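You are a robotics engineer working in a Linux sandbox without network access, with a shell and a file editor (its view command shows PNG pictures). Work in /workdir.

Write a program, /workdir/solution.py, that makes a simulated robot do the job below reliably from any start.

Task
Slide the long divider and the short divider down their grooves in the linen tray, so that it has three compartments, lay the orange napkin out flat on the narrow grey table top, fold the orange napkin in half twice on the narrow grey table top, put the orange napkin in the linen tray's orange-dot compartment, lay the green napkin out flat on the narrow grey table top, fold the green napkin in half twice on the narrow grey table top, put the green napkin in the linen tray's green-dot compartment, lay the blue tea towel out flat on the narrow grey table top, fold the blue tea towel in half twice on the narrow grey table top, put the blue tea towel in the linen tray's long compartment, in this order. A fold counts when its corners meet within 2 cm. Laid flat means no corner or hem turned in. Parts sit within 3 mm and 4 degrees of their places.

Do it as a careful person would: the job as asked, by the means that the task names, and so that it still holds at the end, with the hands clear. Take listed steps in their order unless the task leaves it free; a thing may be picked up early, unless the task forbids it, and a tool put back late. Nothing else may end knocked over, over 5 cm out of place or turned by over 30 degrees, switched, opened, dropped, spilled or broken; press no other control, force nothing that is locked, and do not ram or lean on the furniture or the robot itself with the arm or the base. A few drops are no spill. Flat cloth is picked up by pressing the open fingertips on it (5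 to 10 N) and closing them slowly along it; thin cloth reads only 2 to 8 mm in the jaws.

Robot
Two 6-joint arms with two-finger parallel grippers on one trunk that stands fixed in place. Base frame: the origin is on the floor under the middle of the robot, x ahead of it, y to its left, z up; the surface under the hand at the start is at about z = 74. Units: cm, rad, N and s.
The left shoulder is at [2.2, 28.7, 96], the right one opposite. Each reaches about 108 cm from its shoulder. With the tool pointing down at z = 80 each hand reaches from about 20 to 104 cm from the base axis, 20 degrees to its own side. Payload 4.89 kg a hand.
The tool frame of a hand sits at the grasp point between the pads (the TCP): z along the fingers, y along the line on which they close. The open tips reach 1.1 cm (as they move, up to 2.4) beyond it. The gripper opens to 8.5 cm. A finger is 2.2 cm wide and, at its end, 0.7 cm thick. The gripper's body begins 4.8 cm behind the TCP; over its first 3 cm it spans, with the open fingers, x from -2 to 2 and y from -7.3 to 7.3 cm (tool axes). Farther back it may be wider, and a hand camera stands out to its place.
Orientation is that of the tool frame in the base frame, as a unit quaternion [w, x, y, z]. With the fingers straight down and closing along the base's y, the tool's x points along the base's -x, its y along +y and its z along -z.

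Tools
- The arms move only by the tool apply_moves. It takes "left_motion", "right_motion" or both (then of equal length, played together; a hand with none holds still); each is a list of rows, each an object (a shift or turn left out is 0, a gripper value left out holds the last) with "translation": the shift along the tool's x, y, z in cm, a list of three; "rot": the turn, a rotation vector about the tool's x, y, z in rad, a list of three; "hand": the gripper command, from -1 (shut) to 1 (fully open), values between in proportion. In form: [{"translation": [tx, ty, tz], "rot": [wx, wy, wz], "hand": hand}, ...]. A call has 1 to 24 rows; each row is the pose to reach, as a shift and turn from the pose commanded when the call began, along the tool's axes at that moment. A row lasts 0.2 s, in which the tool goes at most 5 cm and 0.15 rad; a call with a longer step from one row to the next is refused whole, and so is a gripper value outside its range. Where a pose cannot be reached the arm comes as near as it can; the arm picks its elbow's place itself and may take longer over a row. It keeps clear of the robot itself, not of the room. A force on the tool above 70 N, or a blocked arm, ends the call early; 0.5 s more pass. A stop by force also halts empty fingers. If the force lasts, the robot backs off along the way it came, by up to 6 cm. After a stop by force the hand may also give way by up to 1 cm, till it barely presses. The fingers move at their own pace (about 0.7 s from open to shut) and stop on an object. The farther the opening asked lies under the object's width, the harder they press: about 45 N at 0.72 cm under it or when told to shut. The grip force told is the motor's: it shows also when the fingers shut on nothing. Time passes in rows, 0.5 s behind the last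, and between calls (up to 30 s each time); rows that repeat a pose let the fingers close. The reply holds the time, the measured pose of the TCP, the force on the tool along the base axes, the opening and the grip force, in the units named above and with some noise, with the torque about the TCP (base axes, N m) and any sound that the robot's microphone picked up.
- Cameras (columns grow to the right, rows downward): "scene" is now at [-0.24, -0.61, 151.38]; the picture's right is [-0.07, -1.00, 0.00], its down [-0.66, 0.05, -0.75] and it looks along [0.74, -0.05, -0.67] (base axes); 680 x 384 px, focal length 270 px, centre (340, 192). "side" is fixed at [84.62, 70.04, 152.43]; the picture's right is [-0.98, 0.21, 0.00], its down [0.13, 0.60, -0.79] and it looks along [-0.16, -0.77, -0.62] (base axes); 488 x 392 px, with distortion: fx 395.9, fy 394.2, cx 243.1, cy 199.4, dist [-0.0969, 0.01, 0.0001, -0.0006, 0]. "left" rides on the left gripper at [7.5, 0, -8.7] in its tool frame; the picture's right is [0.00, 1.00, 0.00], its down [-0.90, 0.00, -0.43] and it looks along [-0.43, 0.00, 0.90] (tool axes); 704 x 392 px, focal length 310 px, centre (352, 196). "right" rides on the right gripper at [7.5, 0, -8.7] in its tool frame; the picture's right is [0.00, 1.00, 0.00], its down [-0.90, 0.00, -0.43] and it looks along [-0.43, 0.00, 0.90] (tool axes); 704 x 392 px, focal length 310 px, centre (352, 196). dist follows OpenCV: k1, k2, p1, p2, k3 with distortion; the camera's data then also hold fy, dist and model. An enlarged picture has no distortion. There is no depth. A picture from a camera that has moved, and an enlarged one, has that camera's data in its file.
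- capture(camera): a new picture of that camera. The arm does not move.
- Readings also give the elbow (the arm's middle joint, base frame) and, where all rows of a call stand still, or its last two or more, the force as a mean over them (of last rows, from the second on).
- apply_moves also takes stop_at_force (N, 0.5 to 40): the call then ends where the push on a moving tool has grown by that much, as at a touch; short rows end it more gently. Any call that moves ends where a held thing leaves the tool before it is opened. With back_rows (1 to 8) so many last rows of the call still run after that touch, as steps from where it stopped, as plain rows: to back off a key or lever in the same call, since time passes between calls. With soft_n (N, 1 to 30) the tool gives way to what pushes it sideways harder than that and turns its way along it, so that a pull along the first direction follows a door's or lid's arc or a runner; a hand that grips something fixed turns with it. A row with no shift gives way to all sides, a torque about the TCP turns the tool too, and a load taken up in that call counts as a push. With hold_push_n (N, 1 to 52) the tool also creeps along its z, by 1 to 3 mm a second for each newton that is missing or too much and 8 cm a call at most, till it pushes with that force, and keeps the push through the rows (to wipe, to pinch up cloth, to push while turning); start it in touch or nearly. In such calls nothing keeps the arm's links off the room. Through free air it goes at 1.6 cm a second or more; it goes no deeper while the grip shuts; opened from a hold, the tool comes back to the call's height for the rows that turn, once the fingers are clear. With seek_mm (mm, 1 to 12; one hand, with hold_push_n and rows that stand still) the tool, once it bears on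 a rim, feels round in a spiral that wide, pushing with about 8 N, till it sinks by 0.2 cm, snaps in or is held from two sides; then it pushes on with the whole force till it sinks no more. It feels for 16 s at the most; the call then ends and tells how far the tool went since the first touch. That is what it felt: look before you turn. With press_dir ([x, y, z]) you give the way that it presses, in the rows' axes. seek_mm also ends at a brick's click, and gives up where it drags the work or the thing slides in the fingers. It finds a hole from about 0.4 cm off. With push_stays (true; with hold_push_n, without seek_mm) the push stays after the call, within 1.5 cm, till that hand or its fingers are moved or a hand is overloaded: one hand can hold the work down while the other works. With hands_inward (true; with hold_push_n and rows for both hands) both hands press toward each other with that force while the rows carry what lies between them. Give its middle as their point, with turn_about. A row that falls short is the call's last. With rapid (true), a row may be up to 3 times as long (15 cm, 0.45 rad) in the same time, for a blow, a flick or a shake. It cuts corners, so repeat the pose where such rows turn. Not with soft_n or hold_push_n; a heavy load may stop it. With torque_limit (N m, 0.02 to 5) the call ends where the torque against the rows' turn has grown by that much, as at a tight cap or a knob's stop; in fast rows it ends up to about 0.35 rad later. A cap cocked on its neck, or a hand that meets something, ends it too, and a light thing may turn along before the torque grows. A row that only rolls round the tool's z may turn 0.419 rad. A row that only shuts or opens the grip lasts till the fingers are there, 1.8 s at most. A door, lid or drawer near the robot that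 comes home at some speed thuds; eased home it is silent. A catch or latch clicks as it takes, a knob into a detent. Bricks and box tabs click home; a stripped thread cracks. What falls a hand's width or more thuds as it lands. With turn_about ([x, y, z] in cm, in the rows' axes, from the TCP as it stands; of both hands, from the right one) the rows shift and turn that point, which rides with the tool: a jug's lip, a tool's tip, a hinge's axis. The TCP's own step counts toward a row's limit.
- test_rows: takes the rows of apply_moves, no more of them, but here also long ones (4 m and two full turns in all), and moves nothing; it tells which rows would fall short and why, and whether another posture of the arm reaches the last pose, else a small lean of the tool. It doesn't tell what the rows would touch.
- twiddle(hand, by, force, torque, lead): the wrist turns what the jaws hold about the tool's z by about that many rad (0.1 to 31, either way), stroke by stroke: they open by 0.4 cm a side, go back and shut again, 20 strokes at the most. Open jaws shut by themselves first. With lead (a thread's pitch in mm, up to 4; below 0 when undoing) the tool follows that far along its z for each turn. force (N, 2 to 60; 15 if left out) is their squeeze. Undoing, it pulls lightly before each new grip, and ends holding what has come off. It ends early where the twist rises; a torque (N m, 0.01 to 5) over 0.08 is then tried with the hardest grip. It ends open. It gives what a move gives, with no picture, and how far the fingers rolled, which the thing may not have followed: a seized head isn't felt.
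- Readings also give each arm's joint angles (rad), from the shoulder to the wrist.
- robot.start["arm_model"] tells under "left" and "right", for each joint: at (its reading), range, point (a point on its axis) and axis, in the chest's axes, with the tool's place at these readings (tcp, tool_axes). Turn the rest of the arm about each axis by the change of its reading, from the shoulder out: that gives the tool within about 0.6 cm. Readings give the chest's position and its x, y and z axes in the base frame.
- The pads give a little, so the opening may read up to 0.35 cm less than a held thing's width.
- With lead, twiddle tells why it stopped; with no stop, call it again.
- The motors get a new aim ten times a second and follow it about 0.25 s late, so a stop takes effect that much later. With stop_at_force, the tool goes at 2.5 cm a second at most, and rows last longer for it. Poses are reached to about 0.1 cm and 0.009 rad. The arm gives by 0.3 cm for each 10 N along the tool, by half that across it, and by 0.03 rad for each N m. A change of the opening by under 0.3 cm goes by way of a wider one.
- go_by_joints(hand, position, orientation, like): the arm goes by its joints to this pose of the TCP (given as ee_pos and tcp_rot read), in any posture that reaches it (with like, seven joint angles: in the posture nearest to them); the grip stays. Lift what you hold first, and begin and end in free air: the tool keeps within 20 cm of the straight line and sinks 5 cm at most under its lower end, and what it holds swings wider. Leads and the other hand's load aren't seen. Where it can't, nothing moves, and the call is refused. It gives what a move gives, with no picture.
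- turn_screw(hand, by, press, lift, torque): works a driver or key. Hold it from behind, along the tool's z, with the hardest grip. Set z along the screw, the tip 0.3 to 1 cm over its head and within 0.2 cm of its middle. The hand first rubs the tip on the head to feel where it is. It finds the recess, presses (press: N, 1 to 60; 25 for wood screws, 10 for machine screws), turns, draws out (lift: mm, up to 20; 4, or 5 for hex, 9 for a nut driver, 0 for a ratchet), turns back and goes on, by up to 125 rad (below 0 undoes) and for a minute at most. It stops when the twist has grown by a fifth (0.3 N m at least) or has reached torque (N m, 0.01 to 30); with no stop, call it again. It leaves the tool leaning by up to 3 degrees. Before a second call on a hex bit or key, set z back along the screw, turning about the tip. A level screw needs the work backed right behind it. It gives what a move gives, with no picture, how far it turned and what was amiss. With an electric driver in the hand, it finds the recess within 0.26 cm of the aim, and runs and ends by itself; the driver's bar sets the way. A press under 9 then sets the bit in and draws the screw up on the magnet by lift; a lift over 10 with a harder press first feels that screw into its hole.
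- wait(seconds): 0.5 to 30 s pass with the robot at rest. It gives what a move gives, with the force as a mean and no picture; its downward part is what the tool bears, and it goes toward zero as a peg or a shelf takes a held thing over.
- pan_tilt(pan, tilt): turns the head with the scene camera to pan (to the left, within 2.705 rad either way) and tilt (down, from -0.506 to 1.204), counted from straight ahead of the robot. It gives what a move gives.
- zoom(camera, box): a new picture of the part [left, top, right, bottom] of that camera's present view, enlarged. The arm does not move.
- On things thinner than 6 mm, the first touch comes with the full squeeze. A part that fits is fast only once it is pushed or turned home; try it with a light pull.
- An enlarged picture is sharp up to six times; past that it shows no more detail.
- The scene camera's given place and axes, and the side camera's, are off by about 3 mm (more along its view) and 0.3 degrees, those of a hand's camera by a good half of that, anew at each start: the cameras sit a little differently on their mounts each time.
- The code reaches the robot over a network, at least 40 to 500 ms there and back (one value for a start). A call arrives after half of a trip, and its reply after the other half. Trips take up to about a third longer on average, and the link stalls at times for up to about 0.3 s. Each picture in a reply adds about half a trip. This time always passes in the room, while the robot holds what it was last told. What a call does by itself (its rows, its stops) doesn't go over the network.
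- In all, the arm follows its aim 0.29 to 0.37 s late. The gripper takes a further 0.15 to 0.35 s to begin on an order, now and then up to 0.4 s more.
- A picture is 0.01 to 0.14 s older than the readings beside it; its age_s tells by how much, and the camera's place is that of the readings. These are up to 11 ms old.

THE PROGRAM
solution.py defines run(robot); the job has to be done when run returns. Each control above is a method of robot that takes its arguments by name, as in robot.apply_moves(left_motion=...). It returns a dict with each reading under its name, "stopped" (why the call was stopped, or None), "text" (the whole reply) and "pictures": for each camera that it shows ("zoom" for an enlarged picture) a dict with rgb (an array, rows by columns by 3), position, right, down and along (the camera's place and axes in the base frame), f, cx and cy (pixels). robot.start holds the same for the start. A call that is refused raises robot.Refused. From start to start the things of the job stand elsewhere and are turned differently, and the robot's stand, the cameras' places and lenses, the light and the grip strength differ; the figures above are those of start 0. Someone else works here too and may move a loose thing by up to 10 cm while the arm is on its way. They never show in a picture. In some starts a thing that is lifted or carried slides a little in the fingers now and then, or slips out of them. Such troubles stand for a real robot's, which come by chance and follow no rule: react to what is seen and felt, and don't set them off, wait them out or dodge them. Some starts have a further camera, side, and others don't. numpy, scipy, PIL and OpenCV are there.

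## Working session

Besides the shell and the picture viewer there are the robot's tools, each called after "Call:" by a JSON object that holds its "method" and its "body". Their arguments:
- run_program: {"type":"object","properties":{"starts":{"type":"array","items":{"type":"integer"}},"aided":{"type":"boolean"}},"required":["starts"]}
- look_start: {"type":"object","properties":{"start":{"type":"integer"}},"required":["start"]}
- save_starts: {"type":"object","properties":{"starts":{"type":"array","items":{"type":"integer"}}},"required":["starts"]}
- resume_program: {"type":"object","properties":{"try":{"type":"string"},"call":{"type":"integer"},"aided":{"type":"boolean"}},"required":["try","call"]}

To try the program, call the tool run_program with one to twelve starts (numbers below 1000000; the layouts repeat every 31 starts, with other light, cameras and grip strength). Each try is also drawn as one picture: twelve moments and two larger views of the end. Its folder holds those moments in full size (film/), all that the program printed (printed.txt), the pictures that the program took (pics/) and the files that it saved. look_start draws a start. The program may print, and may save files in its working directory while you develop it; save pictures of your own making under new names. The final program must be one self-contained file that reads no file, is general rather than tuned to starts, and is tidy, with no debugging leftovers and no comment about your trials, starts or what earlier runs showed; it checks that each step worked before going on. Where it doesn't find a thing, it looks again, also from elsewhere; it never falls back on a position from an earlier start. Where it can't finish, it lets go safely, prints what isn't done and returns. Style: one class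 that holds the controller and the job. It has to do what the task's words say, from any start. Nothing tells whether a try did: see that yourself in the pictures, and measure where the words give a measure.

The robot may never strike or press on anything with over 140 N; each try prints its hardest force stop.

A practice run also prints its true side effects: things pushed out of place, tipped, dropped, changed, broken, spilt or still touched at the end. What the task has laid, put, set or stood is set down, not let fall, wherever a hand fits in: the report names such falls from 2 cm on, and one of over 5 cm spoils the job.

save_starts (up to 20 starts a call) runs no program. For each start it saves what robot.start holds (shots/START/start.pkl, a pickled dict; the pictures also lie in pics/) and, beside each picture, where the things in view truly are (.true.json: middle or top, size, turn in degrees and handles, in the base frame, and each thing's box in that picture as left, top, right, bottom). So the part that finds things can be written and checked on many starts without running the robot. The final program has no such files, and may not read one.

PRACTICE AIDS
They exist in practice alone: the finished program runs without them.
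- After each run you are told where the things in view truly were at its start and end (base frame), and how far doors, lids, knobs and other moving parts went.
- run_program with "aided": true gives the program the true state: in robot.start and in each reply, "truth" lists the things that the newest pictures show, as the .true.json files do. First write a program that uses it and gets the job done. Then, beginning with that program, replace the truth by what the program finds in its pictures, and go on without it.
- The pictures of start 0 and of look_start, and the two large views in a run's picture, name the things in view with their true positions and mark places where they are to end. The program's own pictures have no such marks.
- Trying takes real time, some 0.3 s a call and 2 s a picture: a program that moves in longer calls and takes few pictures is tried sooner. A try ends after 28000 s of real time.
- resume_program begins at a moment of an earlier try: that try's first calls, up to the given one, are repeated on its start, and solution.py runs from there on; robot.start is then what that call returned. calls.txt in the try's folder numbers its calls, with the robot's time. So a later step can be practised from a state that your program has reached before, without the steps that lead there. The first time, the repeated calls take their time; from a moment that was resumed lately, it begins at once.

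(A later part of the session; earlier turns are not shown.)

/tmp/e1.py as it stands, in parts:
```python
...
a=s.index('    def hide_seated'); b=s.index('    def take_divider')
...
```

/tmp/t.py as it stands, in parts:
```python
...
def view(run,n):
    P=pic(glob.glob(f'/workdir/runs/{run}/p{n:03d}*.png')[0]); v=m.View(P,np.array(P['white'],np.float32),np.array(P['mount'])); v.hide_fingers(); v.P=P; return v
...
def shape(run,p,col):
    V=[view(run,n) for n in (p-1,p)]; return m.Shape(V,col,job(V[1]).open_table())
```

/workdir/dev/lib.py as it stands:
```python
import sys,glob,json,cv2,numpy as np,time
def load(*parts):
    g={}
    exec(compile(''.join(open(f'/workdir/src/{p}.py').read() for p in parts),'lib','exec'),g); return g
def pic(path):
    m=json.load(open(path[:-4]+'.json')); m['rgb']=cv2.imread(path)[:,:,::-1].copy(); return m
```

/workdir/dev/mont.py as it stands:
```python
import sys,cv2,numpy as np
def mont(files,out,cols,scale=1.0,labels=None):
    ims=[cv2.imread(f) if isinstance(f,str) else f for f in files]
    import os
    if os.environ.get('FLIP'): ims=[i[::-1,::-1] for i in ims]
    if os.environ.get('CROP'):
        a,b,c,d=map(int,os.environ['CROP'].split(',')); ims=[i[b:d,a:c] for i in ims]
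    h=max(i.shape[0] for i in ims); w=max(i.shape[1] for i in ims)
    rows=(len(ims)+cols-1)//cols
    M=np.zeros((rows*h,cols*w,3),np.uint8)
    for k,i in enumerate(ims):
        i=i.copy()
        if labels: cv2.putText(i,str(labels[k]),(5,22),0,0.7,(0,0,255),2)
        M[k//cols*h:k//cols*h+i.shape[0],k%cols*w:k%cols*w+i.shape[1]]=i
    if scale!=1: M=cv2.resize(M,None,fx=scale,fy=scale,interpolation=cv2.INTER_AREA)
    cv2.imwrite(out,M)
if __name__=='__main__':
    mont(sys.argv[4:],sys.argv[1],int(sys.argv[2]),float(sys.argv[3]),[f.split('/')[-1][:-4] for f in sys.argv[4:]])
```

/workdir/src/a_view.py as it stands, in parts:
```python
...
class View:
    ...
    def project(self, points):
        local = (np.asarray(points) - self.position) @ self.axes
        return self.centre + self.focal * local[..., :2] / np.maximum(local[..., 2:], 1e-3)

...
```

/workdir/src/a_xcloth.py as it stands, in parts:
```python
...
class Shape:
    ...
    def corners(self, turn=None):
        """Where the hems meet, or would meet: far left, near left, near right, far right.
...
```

```bash
cd /workdir && cat src/z_dev.py src/full.py src/lay.py
```

```text
import time, json, traceback, sys
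STARTS={(81.7,-57.0):0,(83.5,-62.6):1,(82.7,-57.8):2,(82.7,-62.4):3,(81.3,-57.6):4,(82.3,-64.7):5,(84.8,-63.9):6,(81.9,-59.8):7,(81.3,-58.1):8,(82.6,-56.0):9,(83.2,-55.7):10,(83.8,-66.3):11,(84.5,-72.0):12,(82.3,-59.2):13,(83.1,-60.2):14,(82.8,-67.0):15,(82.5,-59.1):16,(81.8,-58.0):17,(84.6,-55.6):18,(85.8,-57.3):19,(81.7,-56.9):20,(83.2,-60.3):21,(82.8,-65.2):22,(82.8,-58.3):23,(80.9,-72.8):24,(84.0,-57.9):25,(83.2,-59.5):26,(85.8,-59.2):27,(82.6,-56.3):28,(83.0,-63.5):29,(82.9,-55.8):30}
class OutOfTime(Exception): pass
def fmt(x):
    if isinstance(x,(Cloth,Divider)): return x.name.split()[0]
    if isinstance(x,Shape): return 'shape'
    if isinstance(x,View): return 'v'
    if isinstance(x,(bool,np.bool_)): return str(bool(x))
    if isinstance(x,(np.ndarray,float,np.floating)): return str(np.round(np.asarray(x,float),2).tolist()).replace(' ','')
    if isinstance(x,dict): return '{'+' '.join(f'{k}:{fmt(v)}' for k,v in x.items())+'}'
    if isinstance(x,(list,tuple)): return '('+' '.join(fmt(v) for v in x)+')'
    if callable(x): return x.__name__
    return str(x)
def top_image(view,y0,half=32,res=0.125):
    X,Y=np.meshgrid(np.arange(108,54,-res),np.arange(y0+half,y0-half,-res),indexing='ij')
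    P=view.project(np.stack([X,Y,np.full_like(X,74.3)],-1)).astype(np.float32)
    return np.clip(cv2.remap(view.rgb,P[...,0],P[...,1],cv2.INTER_CUBIC)[:,:,::-1]*255,0,255).astype(np.uint8)
Job=LinenJob
class Dev(Job):
    limit=1e9; zooms=True
    def __init__(self,robot):
        global DEV; DEV=self
        self.T={}; self.t0=time.time(); self.f=open('log.txt','w'); self.np=0; self.nc=0; self.tag=''; self.last_drawn=None
        self.readings=robot.start; self.layout=None
        self.take_truth(robot.start)
        if 'linen tray' in self.T:
            c=self.T['linen tray']['centre']
            self.layout=STARTS[min(STARTS,key=lambda k:np.hypot(k[0]-c[0],k[1]-c[1]))]
        super().__init__(robot)
    def take_truth(self,r):
        for t in r.get('truth',[]): self.T[t['name']]=t
    def note(self,*a):
        print(f"{self.readings.get('clock',0):.0f} {time.time()-self.t0:.0f} c{self.nc} p{self.np}",*[fmt(x) for x in a],file=self.f,flush=True)
    def command(self,name,**kw):
        if time.time()-self.t0>self.limit: raise OutOfTime()
        r=super().command(name,**kw); self.nc+=1
        self.take_truth(r)
        if r.get('stopped') and 'by as much as was asked' not in r['stopped']: self.note('STOP',r['stopped'][:90])
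        for k in r:
            if 'sound' in k or 'heard' in k: self.note('SOUND',r[k])
        if name in ('capture','zoom'):
            pic=list(r['pictures'].values())[0]; self.np+=1
            st=[f.name for f in traceback.extract_stack() if f.name not in ('command','look','look_at','look_ahead','traced','view_cloth','zoom_at','look_from') and f.name[0]!='<']
            n=f"p{self.np:03d}_{kw['camera']}{'Z' if name=='zoom' else ''}_{self.tag or st[-1]}"
            cv2.imwrite(n+'.png',pic['rgb'][:,:,::-1],[cv2.IMWRITE_PNG_COMPRESSION,1])
            meta={k:(v.tolist() if isinstance(v,np.ndarray) else v) for k,v in pic.items() if k!='rgb'}
            meta['truth']=self.T; meta['now']={k:v for k,v in self.readings.items() if k.startswith(('left_','right_','clock'))}
            meta['white']=self.white[kw['camera']].tolist(); meta['mount']=self.mount[kw['camera']].tolist()
            meta['tray']=None if self.tray is None else self.tray.tolist()
            json.dump(meta,open(n+'.json','w'))
        return r
    def show(self,tag,*hs):
        n=self.readings
        self.note(tag,*[x for h in hs for x in (h[0],self.where(h),'F',self.force(h).round(0),'gap',n[h+'_finger_gap'],'gf',round(n[h+'_grip_force']))])
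    def zoom_at(self,view,camera,point,half):
        u,v=view.project(point); h,w=view.hue.shape
        hh=min(max(view.focal*half/norm(np.asarray(point)-view.position),h/12),h/2-1); hw=hh*w/h
        u=np.clip(u,hw,w-hw); v=np.clip(v,hh,h-hh)
        self.command('zoom',camera=camera,box=[int(x) for x in (u-hw,v-hh,u+hw,v+hh)])
    def true(self,name):
        t=self.T.get(name)
        return None if t is None else np.array(t['corners']) if 'corners' in t else np.array([*t['centre'],np.radians(t.get('yaw',0))])
    def let_go_safely(self):
        self.note('SETBACK',sys.exc_info()[1],[f.name for f in traceback.extract_tb(sys.exc_info()[2]) if f.name!='traced'][2:])
        super().let_go_safely()
    def view_cloth(self,cloth,y):
        s=super().view_cloth(cloth,y); c=s.corners(); who=sys._getframe(1).f_code.co_name
        self.note('SEE',who,round(s.area/np.prod(cloth.size),2),'sides',norm(c-np.roll(c,1,0)).round(1),'gaps',s.gaps(c).round(1),'at',s.box()[0],'nearx',c[1:3,0].round(1))
        y0=s.centre[1]; im=np.ascontiguousarray(top_image(s.views[0],y0)); px=lambda p:(int((y0+32-p[1])*8),int((108-p[0])*8))
        self.last_drawn=(im,px,f'top{self.np:03d}_{who}.png'); cv2.imwrite(self.last_drawn[2],im)
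        if who=='neat_corners' and self.zooms:
            self.zoom_at(s.views[1],'right',at_height(s.centre,74.5),max(s.box()[1][0],s.box()[1][1]*0.56)*0.56)
        return s
    def pinch(self,grasps):
        if self.last_drawn:
            im,px,n=self.last_drawn; self.last_drawn=None
            for g in grasps.values():
                d=heading(g[3]+np.pi/2)*2.25; cv2.line(im,px(g[:2]+d),px(g[:2]-d),(0,255,255),3)
            cv2.imwrite(n,im)
        super().pinch(grasps); self.note('pinch',[self.gap(h) for h in grasps])
    def grip(self,*hs):
        super().grip(*hs); self.show('grip',*hs)
    def slide(self,spots,places,*a):
        super().slide(spots,places,*a)
        self.note('slid',[norm(self.where(h)[:2]-placed(np.array(places[-1],float),s)) for h,s in spots.items()],[self.where(h)[2] for h in spots],np.array(places[0],float),np.array(places[-1],float))
    def feel(self,hand,goal,force,*a):
        r=super().feel(hand,goal,force,*a)
        if sys._getframe(1).f_code.co_name=='press_home': self.note('height',self.where(hand)[2]-79.4,r)
        return r
    def locate_tray(self,view,tol):
        old=self.tray; r=super().locate_tray(view,tol)
        if old is not None and (not r or old is not self.tray): self.note('TRAY CHANGED',r,self.tray-old)
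        return r
    def is_stowed(self,cloth):
        r=super().is_stowed(cloth)
        if self.zooms: self.zoom_at(self.look('right'),'right',at_height(placed(self.tray,cloth.compartment[:2]),75),max(cloth.size)*0.33)
        t=self.true(cloth.name); p=compose(self.tray,cloth.compartment)
        self.note('STOWED',r,None if t is None else placed([0,0,-p[2]],t-[*p[:2],0]).round(1)); return r
def trace(name,before):
    inner=getattr(Dev,name)
    def traced(self,*a,**k):
        if before: self.note('>',name,*[x for x in a if not isinstance(x,(View,Shape,dict,list)) and np.size(fmt(x))and len(fmt(x))<40])
        r=inner(self,*a,**k)
        if not before: self.note('<',name,r)
        return r
    traced.__name__=name
    setattr(Dev,name,traced)
for n in 'fit_divider recover stand_up put_away move_heap carry fold stow relay spread lift_by trail draw_in return_stand'.split(): trace(n,True)
for n in 'spot_divider find_divider probe_grooves press_home stand_on_table stand_in_tray make_room'.split(): trace(n,False)
_fit=fit_box
def fit_box(views,colour,place,size,*a,**k):
    r=_fit(views,colour,place,size,*a,**k)
    if size==TRAY_SIZE and 'DEV' in globals() and any(f.name in('check_tray','measure_tray') for f in traceback.extract_stack()): DEV.note('fit',r[0]-place,r[2])
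    return r
_fp=fit_plate
def fit_plate(*a):
    r=_fp(*a); DEV.note('plate',r[0],r[1][:,0],r[1][:,1],r[2],[DEV.true(d.name) for d in DIVIDERS]); return r
_fc=find_corner
def find_corner(view,colour,guess,side):
    r=_fc(view,colour,guess,side); DEV.note('aim',None if r is None else (r-guess).round(1)); return r
_rect=Shape.is_rectangle
def _rect2(s,size,*a):
    r=_rect(s,size,*a)
    if sys._getframe(1).f_code.co_name=='is_stowed':
        c=s.corners(); DEV.note('intray',r,round(s.area/np.prod(size),2),norm(c-np.roll(c,1,0)).round(1),s.gaps(c).round(1))
    return r
Shape.is_rectangle=_rect2
def run(robot):
    b=Dev(robot); b.limit=7000
    try: b.run()
    except Exception: b.note(traceback.format_exc())
    b.note('END')
class Lay(Dev):
    def side(self,tag):
        self.tag=tag; self.zoom_at(self.cam,'left',self.spot,self.half); self.tag=''
    def check_tray(self,near,tol,colour=None):
        if colour and not getattr(self,'did'+colour,False):
            setattr(self,'did'+colour,True)
            try: self.trial(colour)
            except Trouble as t: self.note('TRIAL FAILED',t)
            self.step_aside('left')
        super().check_tray(near,tol,colour)
    def stow(self,cloth,corners,y):
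        self.held=norm(corners[[0,3]]-corners[1:3]).mean()-GRIP_X+HEM_X
        self.y=y; super().stow(cloth,corners,y)
    def trial(self,colour):
        h=self.held; y0=self.y+(-3 if colour=='blue' else 5); x0=88 if colour=='blue' else 79
        P=lambda run,z,pitch=0.15:hem_pose('right',(x0,y0-run),TABLE_Z+z,pitch,-np.pi/2,0)
        self.move(speed=14,right=[P(h-2.6,h+8)])
        self.travel(OPEN,left=pose((x0-25-8*(colour=='blue'),y0-(5 if colour=='blue' else 3)),86,0,(0.85,0)))
        self.cam=self.look('left'); self.spot=np.array([x0-5,y0-h/2,77]); self.half=h*0.42
        def go(tag,*ps): self.move(speed=8,right=[P(*p) for p in ps]); self.side(tag)
        go('a0',(h-2.6,h+2.5)); go('a1',(h-1.2,h+1.2),(h-3,h-0.7)); go('a2',(h/2,h/2+1.8)); go('a3',(2.2,3.8),(0,1.7))
        go('a4',(-2,1.7)); go('a5',(-4,1.7,0.6))
        go('b0',(h/2,h/2+3),(h-2,h+5),(h+3,h+2.5),(h-1,h-0.5)); go('b1',(h/2-1,h/2+1),(0,4.5)); go('b2',(0,1.7))
        go('c0',(h/2,h/2+3),(h-2,h+5,0.7),(h-2,h+1.5,0.7),(h-3,h-0.7,0.7)); go('c1',(h/2,h/2+1.8,0.7),(2.2,3.8,0.7),(0,1.7,0.7))
        go('c2',(-3,3,0.7))
        self.move(speed=10,right=[P(h/2,h/2+3),P(h-2,h+8)])
    def stowing_route(self,cloth,length,toe):
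        if cloth is not TOWEL: return super().stowing_route(cloth,length,toe)
        turn = wrap(self.tray[2] + np.pi / 2 + 0.7, np.pi) - 0.7
        place = np.append(placed(self.tray, cloth.compartment[:2]), turn)
        held = length - GRIP_X + HEM_X
        last = length / 2 - held + 1.5 - 3.0
        path = [(held+3, held + 8), (held+3, held + 2.5), (held/2+2, held/2+1.8), (3, 4.5), (0, 4), (0, 1.7)]
        return np.array([hem_pose("right", placed(place, (last + run, 0)), TRAY_FLOOR_Z + z, 0.15, turn, toe) for run, z in path])
def run(robot):
    b=Lay(robot); b.limit=7000
    try: b.run()
    except Exception: b.note(traceback.format_exc())
    b.note('END')
```

```bash
cd /workdir && ls runs/031_start44 | grep Z_ | head -60; FLIP=1 python3 dev/mont.py /tmp/a.png 5 0.42 $(ls runs/031_start44/*leftZ_a[0-4].png | head -10) $(ls runs/031_start45/*leftZ_a[0-4].png | head -10)
```

```text
p052_rightZ_neat_corners.json
p052_rightZ_neat_corners.png
p061_rightZ_neat_corners.json
p061_rightZ_neat_corners.png
p070_rightZ_neat_corners.json
p070_rightZ_neat_corners.png
p074_leftZ_a0.json
p074_leftZ_a0.png
p075_leftZ_a1.json
p075_leftZ_a1.png
p076_leftZ_a2.json
p076_leftZ_a2.png
p077_leftZ_a3.json
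p077_leftZ_a3.png
p078_leftZ_a4.json
p078_leftZ_a4.png
p084_rightZ_is_stowed.json
p084_rightZ_is_stowed.png
p111_rightZ_neat_corners.json
p111_rightZ_neat_corners.png
p120_rightZ_neat_corners.json
p120_rightZ_neat_corners.png
p129_rightZ_neat_corners.json
p129_rightZ_neat_corners.png
p133_leftZ_a0.json
p133_leftZ_a0.png
p134_leftZ_a1.json
p134_leftZ_a1.png
p135_leftZ_a2.json
p135_leftZ_a2.png
p136_leftZ_a3.json
p136_leftZ_a3.png
p137_leftZ_a4.json
p137_leftZ_a4.png
p138_leftZ_a5.json
p138_leftZ_a5.png
p139_leftZ_b0.json
p139_leftZ_b0.png
p140_leftZ_b1.json
p140_leftZ_b1.png
p141_leftZ_b2.json
p141_leftZ_b2.png
p142_leftZ_c0.json
p142_leftZ_c0.png
p148_rightZ_is_stowed.json
p148_rightZ_is_stowed.png
p180_rightZ_neat_corners.json
p180_rightZ_neat_corners.png
p189_rightZ_neat_corners.json
p189_rightZ_neat_corners.png
p198_rightZ_neat_corners.json
p198_rightZ_neat_corners.png
p206_rightZ_neat_corners.json
p206_rightZ_neat_corners.png
p210_leftZ_a0.json
p210_leftZ_a0.png
p211_leftZ_a1.json
p211_leftZ_a1.png
p212_leftZ_a2.json
p212_leftZ_a2.png
```

View /tmp/a.png

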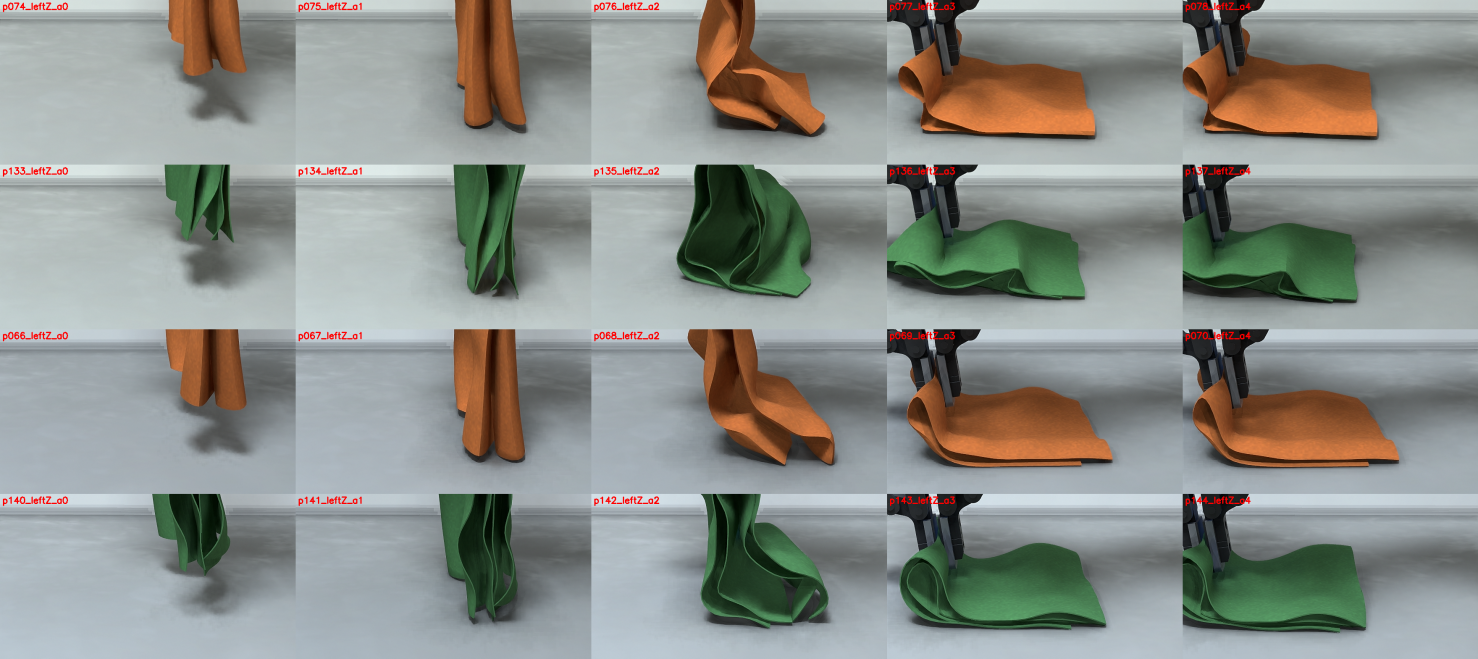

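```bash
cd /workdir && fs=""; for s in 40 42 44 45 46 47 48; do for t in a3 a5 b2 c1 c2; do f=$(ls runs/031_start$s/*leftZ_$t.png 2>/dev/null | tail -1); fs="$fs $f"; done; done; FLIP=1 CROP=0,60,704,330 python3 dev/mont.py /tmp/a.png 5 0.5 $fs
```

```text
(no output)
```

View /tmp/a.png

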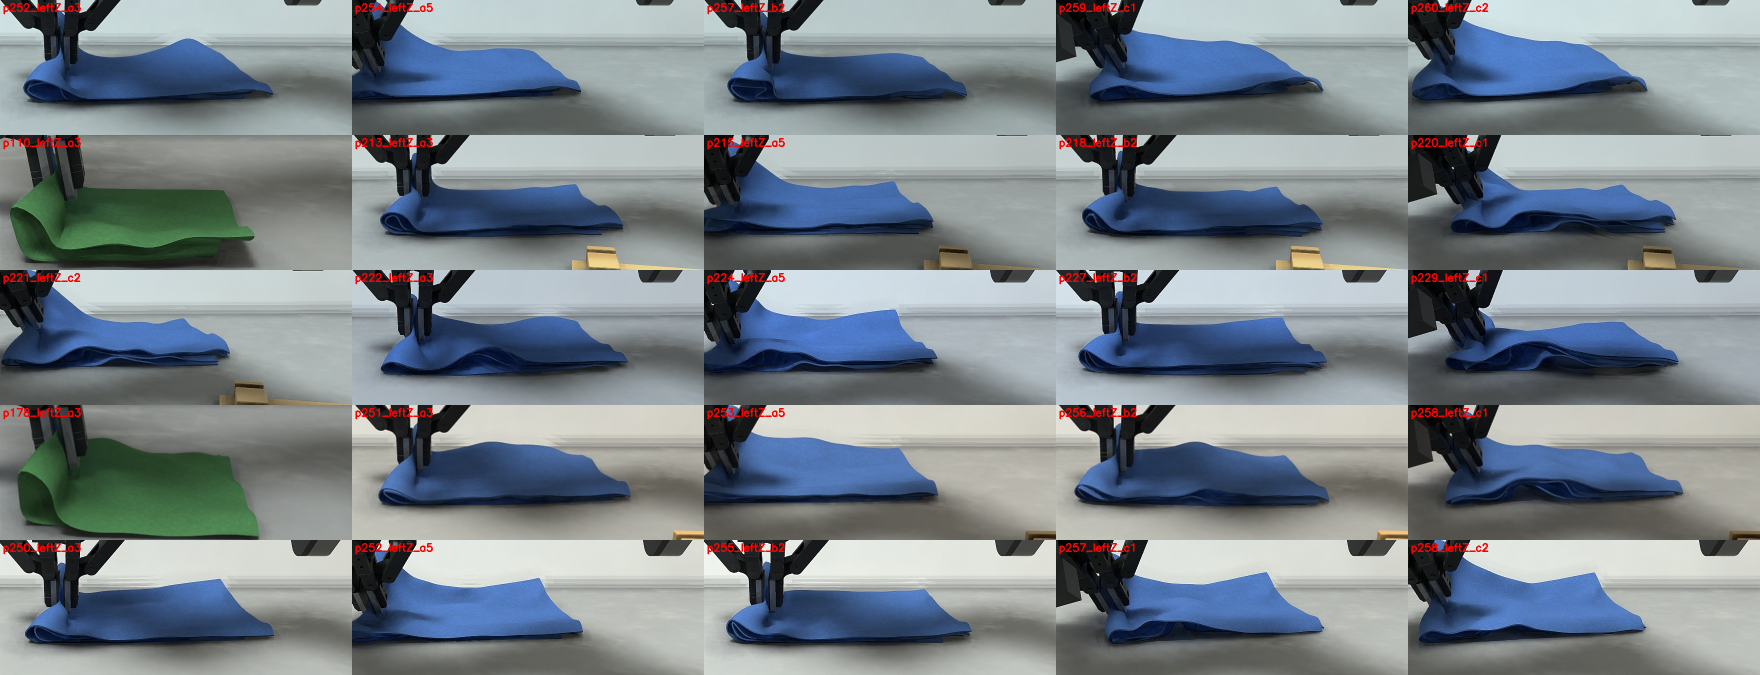

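```bash
cd /workdir && cat > dev/flatstat.py <<'E'
import sys,glob,re
for d in sorted(glob.glob(f'runs/{sys.argv[1]}_start*')):
    out=[];cur=None
    for l in open(d+'/log.txt'):
        p=l.split()
        if len(p)<5: continue
        if p[4]=='>' and p[5]=='put_away': cur=[p[6][0],0,0,0]; out.append(cur)
        if p[4]=='SEE' and p[5]=='flatten':
            cur[1]+=1
            if float(p[6])>0.9: cur[2]+=1
        if p[4]=='SETBACK' and cur: cur[3]+=1
        last=p
    print(d[5:],last[0],last[1],' '.join(f'{c}:{n}/{m}/{s}' for c,n,m,s in out))
E
python3 dev/flatstat.py 030; python3 dev/flatstat.py 031; grep -E "SEE flatten|> (relay|spread|lift_by|trail|draw_in|put_away)|SETBACK" runs/031_start43/log.txt | cut -c1-150 | sed -n 1,200p | awk '{ $2="";$3=""; print }' | tail -130 | head -70
```

```text
030_start31 1288 2473 o:6/1/0 g:7/1/0 b:9/2/0
030_start32 1109 2077 o:4/1/0 g:4/1/0 b:8/2/0
030_start33 1656 2793 o:0/0/1 o:4/1/0 g:6/1/3 g:1/1/1 g:2/2/1 g:1/1/0 b:19/9/0
030_start34 1022 1874 o:4/1/0 g:4/1/1 b:7/1/0
030_start35 906 767 
030_start36 1117 2028 o:0/0/1 o:4/1/0 g:4/1/1 b:6/1/0
030_start37 1109 2187 o:5/1/0 g:3/1/0 b:8/2/0
030_start38 1281 1081 
030_start39 892 1546 o:3/1/0 g:3/1/0 b:5/2/0
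030_start40 307 280 
030_start41 1292 2378 o:0/0/1 o:6/1/1 g:9/2/0 b:7/2/1
030_start42 1210 997 
031_start35 1242 2731 o:5/2/0 g:5/1/1 b:8/1/0
031_start38 367 527 
031_start40 1702 3865 o:5/2/1 o:5/2/0 g:5/3/0 b:11/3/1
031_start42 3252 7003 o:4/1/0 g:4/1/1 b:4/1/1 b:9/3/1 b:17/7/1 b:28/4/1
031_start43 3429 7000 o:10/4/3 o:30/9/1 o:30/6/6 o:12/5/2 g:7/2/0
031_start44 1473 3412 o:8/1/1 g:7/3/1 b:9/2/0
031_start45 1606 3601 o:5/1/0 g:13/5/3 b:12/3/1
031_start46 2133 4533 o:10/2/2 g:19/4/1 b:7/1/1 b:6/2/0
031_start47 1819 3961 o:24/3/1 g:5/1/0 b:5/1/0
031_start48 1820 3918 o:19/11/0 g:8/2/2 b:6/1/0
031_start49 1577 3476 o:11/2/1 g:6/3/1 b:6/1/0
031_start50 1432 3291 o:4/1/0 g:8/2/1 b:11/2/0
1328   p163 > spread orange -24.26
1356   p166 SEE flatten 0.84 sides [28.0,20.4,27.5,27.5] gaps [1.2,0.4,0.5,0.5] at [79.99,-19.76,-0.29] nearx [71.2,62.9]
1356   p166 > relay orange -24.26
1394   p170 SEE flatten 0.95 sides [27.1,27.5,26.8,27.0] gaps [0.5,1.9,0.5,0.6] at [78.29,-24.5,-0.02] nearx [65.2,64.1]
1394   p170 > spread orange -24.26
1424   p173 SEE flatten 0.8 sides [27.5,20.6,27.7,24.1] gaps [0.5,0.4,0.5,0.8] at [77.75,-20.19,-0.18] nearx [68.9,63.3]
1424   p173 > relay orange -24.26
1462   p177 SEE flatten 0.95 sides [27.1,27.7,27.1,27.0] gaps [0.5,2.0,0.6,0.6] at [78.2,-24.13,-0.03] nearx [65.2,63.8]
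1462   p177 > spread orange -24.26
1494   p180 SEE flatten 0.84 sides [27.0,21.8,27.6,26.7] gaps [1.1,0.4,0.5,0.5] at [78.33,-20.37,-0.1] nearx [66.8,63.6]
1494   p180 > relay orange -24.26
1530   p184 SEE flatten 0.88 sides [26.5,27.0,25.8,26.6] gaps [0.5,2.0,0.7,0.5] at [76.29,-23.6,-0.06] nearx [64.6,61.9]
1530   p184 > spread orange -24.26
1559   p187 SEE flatten 0.81 sides [28.2,20.5,27.5,26.9] gaps [1.4,0.5,0.4,0.4] at [79.68,-19.71,-0.3] nearx [71.1,62.8]
1559   p187 > relay orange -24.26
1597   p191 SEE flatten 0.95 sides [27.0,27.3,26.8,27.2] gaps [0.3,1.9,0.7,0.5] at [77.25,-24.38,0.0] nearx [64.1,63.2]
1597   p191 > lift_by orange [65.5,-36.0] -24.26
1612   p191 > trail orange -24.26
1630   p194 SEE flatten 0.26 sides [25.0,7.3,24.8,7.1] gaps [0.9,1.6,0.8,1.8] at [79.93,-27.91,0.4] nearx [72.5,81.7]
1630   p194 > spread orange -24.26
1656   p195 SETBACK the orange napkin does not come flat (put_away flatten)
1659   p195 > put_away orange
1669   p199 SEE flatten 0.72 sides [25.8,20.8,27.3,20.8] gaps [0.9,0.8,0.7,0.6] at [75.86,-23.3,-0.04] nearx [66.2,65.3]
1669   p199 > relay orange -24.25
1706   p203 SEE flatten 0.96 sides [27.2,27.5,27.2,27.2] gaps [0.6,2.0,0.5,0.6] at [77.16,-23.56,-0.1] nearx [65.2,62.2]
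1706   p203 > spread orange -24.25
1724   p203 > trail orange -24.25
1744   p206 SEE flatten 0.38 sides [37.1,10.0,33.5,4.7] gaps [1.8,2.1,1.4,1.5] at [80.29,-28.37,0.63] nearx [68.2,87.4]
1744   p206 > spread orange -24.25
1774   p209 SEE flatten 0.82 sides [23.8,25.2,26.4,26.5] gaps [0.5,2.2,0.6,2.5] at [76.09,-27.63,-0.02] nearx [64.6,62.6]
1774   p209 > spread orange -24.25
1801   p212 SEE flatten 0.79 sides [27.3,20.3,27.3,25.8] gaps [0.7,0.4,0.4,1.0] at [79.22,-20.92,-0.2] nearx [69.4,63.9]
1801   p212 > relay orange -24.25
1838   p216 SEE flatten 0.95 sides [27.0,27.6,27.0,27.3] gaps [0.4,2.0,0.6,0.7] at [77.41,-24.53,0.01] nearx [64.0,63.4]
1838   p216 > spread orange -24.25
1870   p219 SEE flatten 0.84 sides [27.8,21.1,27.4,27.5] gaps [1.4,0.4,0.5,0.6] at [80.4,-20.28,-0.31] nearx [71.5,63.2]
1870   p219 > relay orange -24.25
1908   p223 SEE flatten 0.94 sides [27.2,27.5,26.7,26.8] gaps [0.4,2.0,0.7,0.8] at [78.22,-24.01,-0.06] nearx [65.7,63.7]
1908   p223 > spread orange -24.25
1939   p226 SEE flatten 0.82 sides [27.3,20.9,27.7,27.5] gaps [1.5,0.4,0.5,0.6] at [80.33,-20.06,-0.3] nearx [71.3,63.1]
1939   p226 > relay orange -24.25
1977   p230 SEE flatten 0.95 sides [27.3,27.6,26.8,27.1] gaps [0.5,1.9,0.6,0.5] at [78.06,-24.38,-0.01] nearx [64.9,64.0]
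1977   p230 > lift_by orange [66.0,-36.0] -24.25
1989   p230 > trail orange -24.25
2007   p233 SEE flatten 0.55 sides [36.7,21.8,26.7,7.1] gaps [0.7,1.9,2.2,1.8] at [78.81,-25.23,0.08] nearx [69.5,81.3]
2007   p233 > spread orange -24.25
2038   p236 SEE flatten 0.79 sides [26.7,26.4,27.4,20.7] gaps [0.6,1.5,0.8,0.9] at [80.43,-28.21,0.25] nearx [64.3,71.5]
2038   p236 > spread orange -24.25
2052   p236 SETBACK the orange napkin is not in both hands (lift_anew spread)
2057   p238 SEE flatten 0.77 sides [27.7,24.7,26.1,19.4] gaps [0.4,1.5,1.0,0.8] at [79.36,-28.4,0.24] nearx [65.0,70.9]
2057   p238 > spread orange -24.25
2086   p241 SEE flatten 0.72 sides [26.4,20.4,27.2,21.0] gaps [0.3,0.5,2.0,1.1] at [73.9,-23.41,0.07] nearx [62.9,64.5]
2086   p241 > spread orange -24.25
2118   p244 SEE flatten 0.76 sides [28.6,24.3,27.0,19.1] gaps [0.7,1.7,0.8,0.7] at [78.02,-27.23,0.13] nearx [64.5,67.8]
2118   p244 > spread orange -24.25
2151   p247 SEE flatten 0.93 sides [27.3,24.2,27.6,26.9] gaps [1.3,0.6,1.6,1.2] at [78.94,-20.98,-0.21] nearx [68.8,63.1]
2151   p247 > spread orange -24.25
2180   p250 SEE flatten 0.83 sides [27.4,26.4,27.5,22.5] gaps [0.7,1.6,0.6,1.7] at [77.84,-26.89,0.13] nearx [63.3,66.3]
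2180   p250 > spread orange -24.25
2210   p253 SEE flatten 0.85 sides [27.3,22.0,27.5,25.7] gaps [0.4,0.5,1.7,0.9] at [77.78,-22.05,-0.16] nearx [67.5,63.1]
2210   p253 > spread orange -24.25
2242   p256 SEE flatten 0.81 sides [27.6,24.4,27.4,22.6] gaps [0.8,1.6,0.6,1.7] at [78.24,-26.74,0.08] nearx [65.4,66.8]
2242   p256 > spread orange -24.25
2273   p259 SEE flatten 0.84 sides [27.5,22.0,27.5,25.6] gaps [0.3,0.7,1.7,0.5] at [76.61,-21.06,-0.04] nearx [64.5,63.5]
2273   p259 > spread orange -24.25
2306   p262 SEE flatten 0.76 sides [26.6,24.2,27.5,19.8] gaps [0.5,1.7,0.5,0.8] at [77.81,-28.96,0.08] nearx [64.9,67.1]
2306   p262 > spread orange -24.25
2338   p265 SEE flatten 0.91 sides [27.2,23.9,27.6,26.5] gaps [1.1,0.6,1.5,1.1] at [80.57,-21.58,-0.26] nearx [71.0,64.4]
2338   p265 > spread orange -24.25
2371   p268 SEE flatten 0.76 sides [27.1,24.5,27.2,20.0] gaps [0.7,1.6,0.6,0.7] at [77.68,-27.21,0.12] nearx [64.4,66.8]
```

```bash
cd /workdir/runs/031_start43 && grep -nE "SETBACK|STOWED|intray|TRIAL|> put_away|neat_corners" log.txt | cut -c1-170 | head -24; cd /workdir; d=runs/031_start43; python3 dev/mont.py /tmp/a.png 6 0.55 $d/top1[6-9]*_flatten.png $d/top2[0-4]*_flatten.png | head; ls $d/top1[6-9]*_flatten.png $d/top2[0-4]*_flatten.png | wc -l
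```

```text
26:178 201 c109 p19 > put_away orange
43:284 446 c157 p31 SETBACK the orange napkin is not in both hands (lift_anew spread)
73:524 924 c266 p59 SEE neat_corners 0.96 sides [26.9,27.8,27.5,27.1] gaps [0.4,0.7,0.5,0.5] at [77.73,-23.21,-0.08] nearx [65.2,62.9]
82:559 989 c288 p68 SEE neat_corners 0.49 sides [27.5,13.4,27.6,13.6] gaps [0.5,0.5,0.5,0.5] at [70.04,-23.96,-0.03] nearx [64.0,63.0]
91:603 1087 c311 p77 SEE neat_corners 0.24 sides [13.8,13.8,13.8,13.7] gaps [0.6,0.6,0.5,0.7] at [72.12,-16.62,0.03] nearx [65.1,65.4]
96:666 1257 c348 p91 TRIAL FAILED the right hand fell short
97:668 1260 c349 p91 SETBACK the left hand fell short (stow stow check_tray step_aside travel move)
98:675 1274 c355 p93 SEE neat_corners 0.18 sides [11.9,10.7,12.9,13.3] gaps [0.6,0.6,0.6,1.3] at [79.36,-18.4,-0.11] nearx [75.1,72.2]
99:675 1275 c356 p94 SETBACK the orange napkin does not lie neatly (put_away while_neat neat_corners)
100:678 1277 c358 p94 > put_away orange
216:1656 3303 c784 p195 SETBACK the orange napkin does not come flat (put_away flatten)
217:1659 3306 c786 p195 > put_away orange
266:2052 4211 c957 p236 SETBACK the orange napkin is not in both hands (lift_anew spread)
308:2441 4958 c1124 p274 SETBACK the orange napkin is not in both hands (lift_anew spread)
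312:2462 4994 c1134 p276 SETBACK the orange napkin is not in both hands (lift_anew spread)
316:2485 5045 c1144 p278 SETBACK the orange napkin is not in both hands (lift_anew spread)
323:2536 5165 c1167 p283 SETBACK the orange napkin is not in both hands (lift_anew spread)
327:2569 5242 c1182 p286 SETBACK the orange napkin does not come flat (put_away flatten)
328:2572 5245 c1184 p286 > put_away orange
337:2625 5346 c1209 p293 SETBACK the orange napkin is not in both hands (lift_anew spread)
345:2679 5452 c1232 p298 SETBACK the orange napkin is not in both hands (lift_anew spread)
378:2938 5959 c1346 p328 SEE neat_corners 0.97 sides [27.1,28.2,27.5,27.5] gaps [0.7,0.5,0.6,0.8] at [76.95,-24.39,-0.0] nearx [62.9,63.4]
387:2974 6021 c1368 p337 SEE neat_corners 0.49 sides [27.5,13.8,27.5,13.5] gaps [0.6,0.4,0.3,0.8] at [69.93,-24.62,-0.01] nearx [63.4,63.3]
396:3017 6112 c1391 p346 SEE neat_corners 0.24 sides [13.8,13.9,13.8,14.0] gaps [0.8,0.5,0.6,0.6] at [72.2,-17.01,0.06] nearx [64.9,65.6]
26
```

View /tmp/a.png

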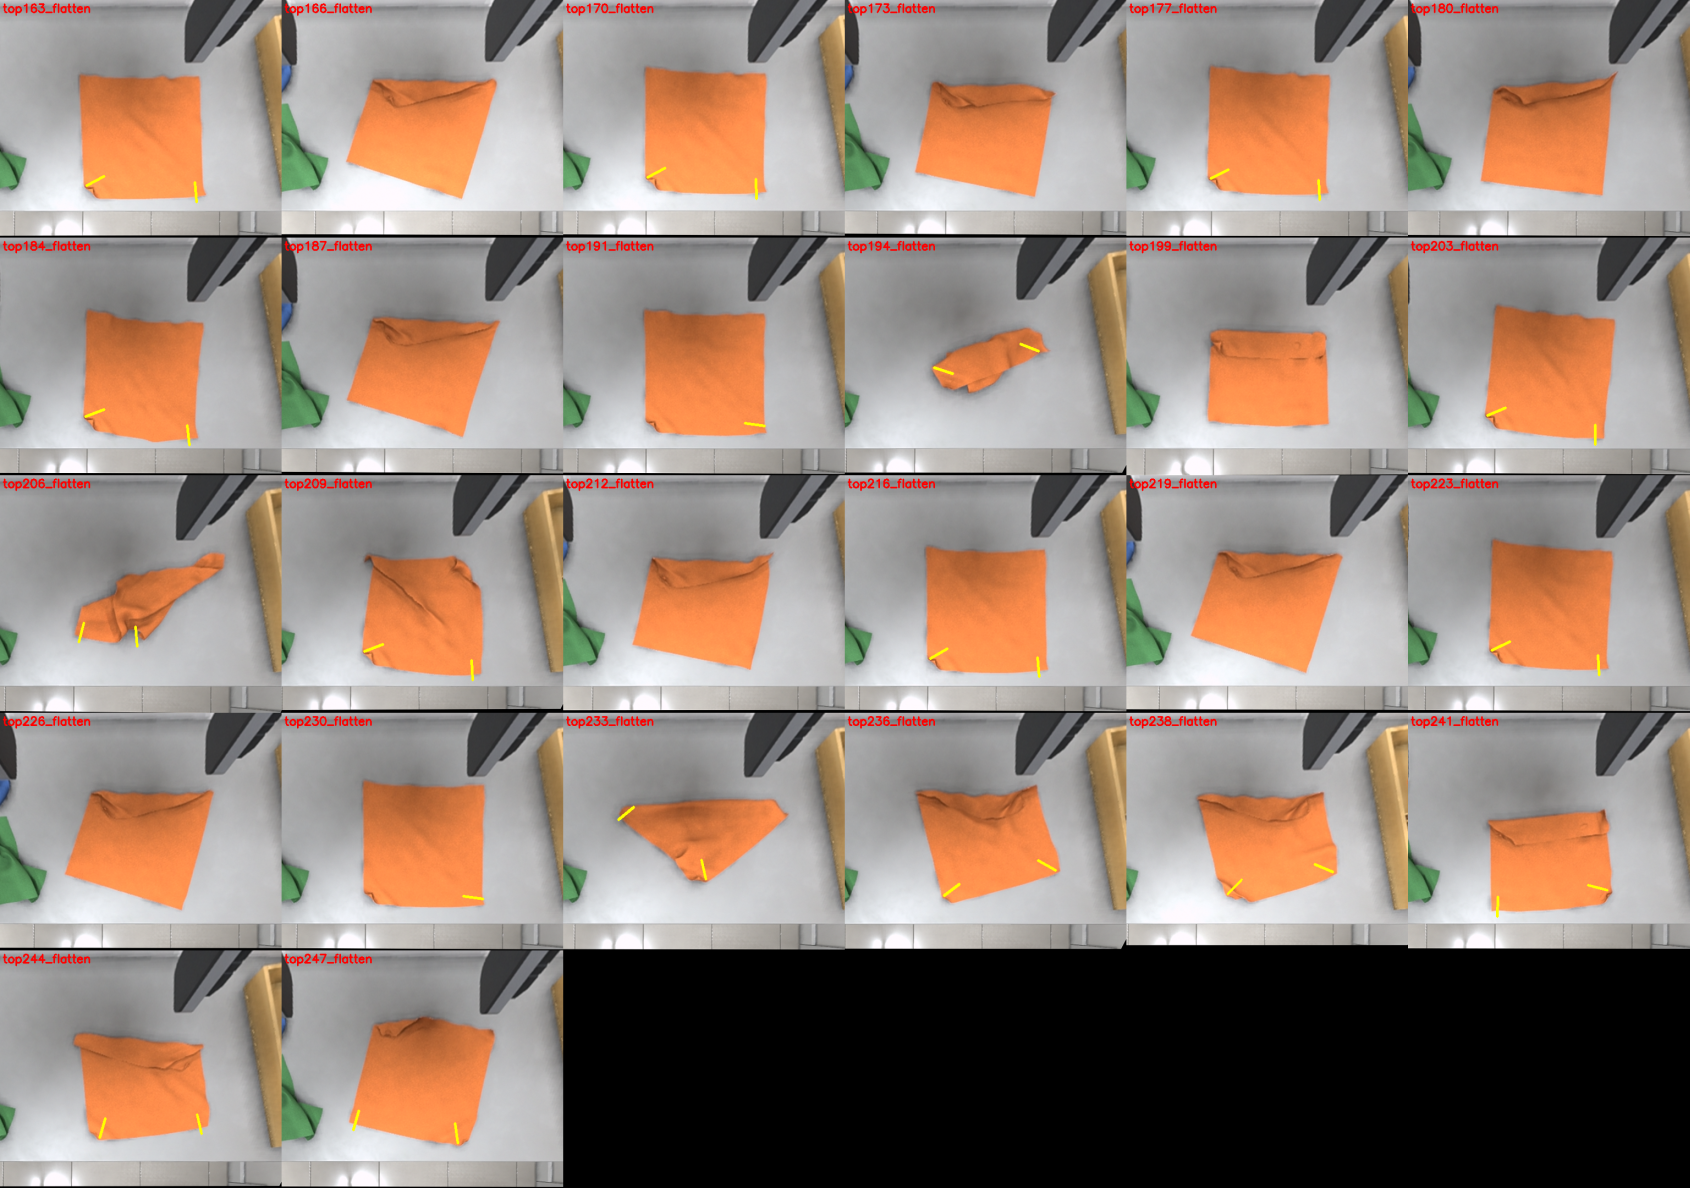

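```bash
cd /workdir && cat dev/t.py; cat > /tmp/crop.py <<'E'
import sys; sys.path.insert(0,'/workdir/dev')
from t import *
import glob
ims=[]
for p in (163,170,184,191,203,216,230):
  for q in (p-1,p):
    v=view('031_start43',q)
    s=shape('031_start43',p,'orange'); c=s.corners()[1]
    u,w=v.project(np.array([*(c+[2,-2]),74.3])).astype(int)
    im=(np.clip(v.rgb[max(w-35,0):w+35,max(u-35,0):u+35,::-1],0,1)*255).astype(np.uint8)
    ims.append(cv2.resize(im[::-1,::-1],(240,240),interpolation=cv2.INTER_CUBIC))
cv2.imwrite('/tmp/a.png',np.vstack([np.hstack(ims[0::2]),np.hstack(ims[1::2])]))
E
python3 /tmp/crop.py; ls runs/031_start43 | grep -E "^p(16[4-9]|17[0-2])" | grep png
```

```text
import sys; sys.path.insert(0,'/workdir/dev')
import fake,importlib.util,os,numpy as np,glob,time,cv2
sp=importlib.util.spec_from_file_location('sol','/workdir/solution.py'); m=importlib.util.module_from_spec(sp); sp.loader.exec_module(m)
os.makedirs('/tmp/fake',exist_ok=True); os.chdir('/tmp/fake')
from lib import pic
from mont import mont
np.set_printoptions(precision=2,suppress=True,linewidth=160)
def view(run,n):
    P=pic(glob.glob(f'/workdir/runs/{run}/p{n:03d}*.png')[0]); v=m.View(P,np.array(P['white'],np.float32),np.array(P['mount'])); v.hide_fingers(); v.P=P; return v
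def tplace(v,name):
    t=v.P['truth'][name]; return np.array([*t['centre'][:2],np.radians(t['yaw'])])
def job(v):
    b=m.LinenJob.__new__(m.LinenJob); b.tray=np.array(v.P['tray']) if v.P.get('tray') else tplace(v,'linen tray'); b.table_left=38; return b
def shape(run,p,col):
    V=[view(run,n) for n in (p-1,p)]; return m.Shape(V,col,job(V[1]).open_table())
p164_scene_hanging_length.png
p165_left_flatten.png
p166_right_flatten.png
p167_left_bring_forward.png
p168_right_bring_forward.png
p169_left_flatten.png
p170_right_flatten.png
p171_scene_hanging_length.png
p172_left_flatten.png
```

View /tmp/a.png

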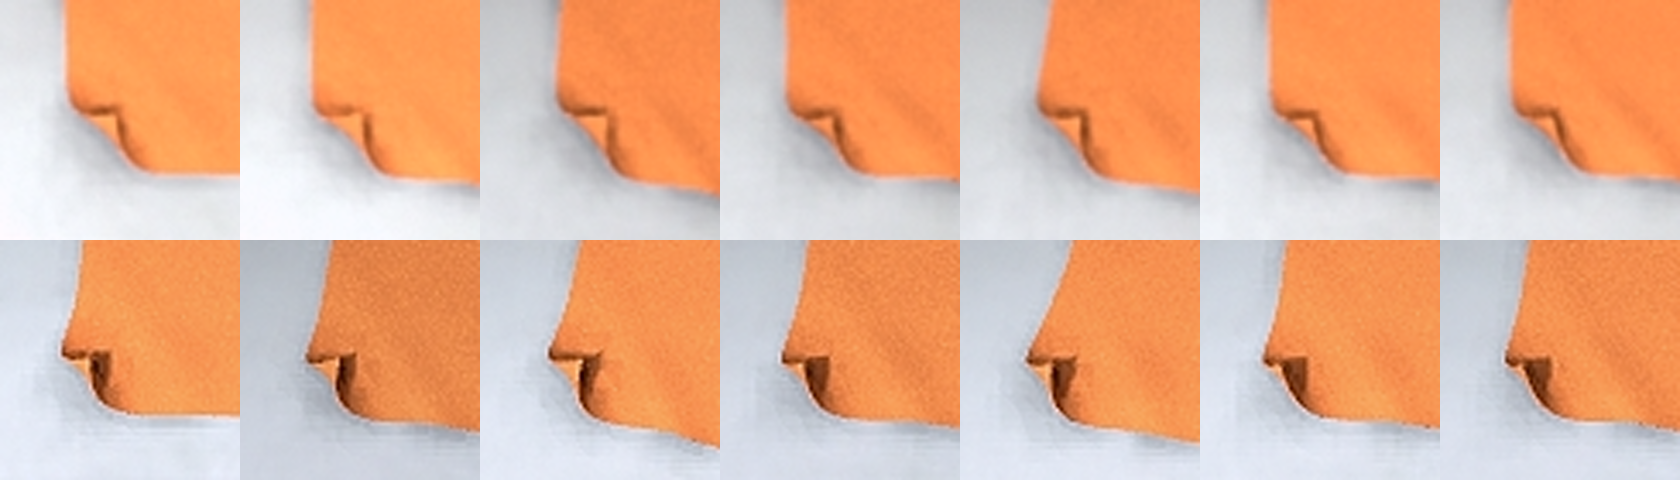

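```bash
cd /workdir && sel(){ python3 - "$@" <<'E'
import sys,glob
d,k=sys.argv[1],int(sys.argv[2]); n=-1; out=[]
for l in open(d+'/log.txt'):
    p=l.split()
    if len(p)>6 and p[4]=='>' and p[5]=='put_away': n+=1
    if len(p)>6 and n==k and p[4]=='SEE' and p[5]=='flatten': out.append(f'{d}/top{int(p[3][1:]):03d}_flatten.png')
print(' '.join(out))
E
}; declare -f sel > dev/sel.sh; CROP=70,40,440,432 python3 dev/mont.py /tmp/a.png 11 0.46 $(sel runs/031_start47 0 | cut -d' ' -f1-22) $(sel runs/031_start48 0) $(sel runs/031_start46 1)
```

```text
(no output)
```

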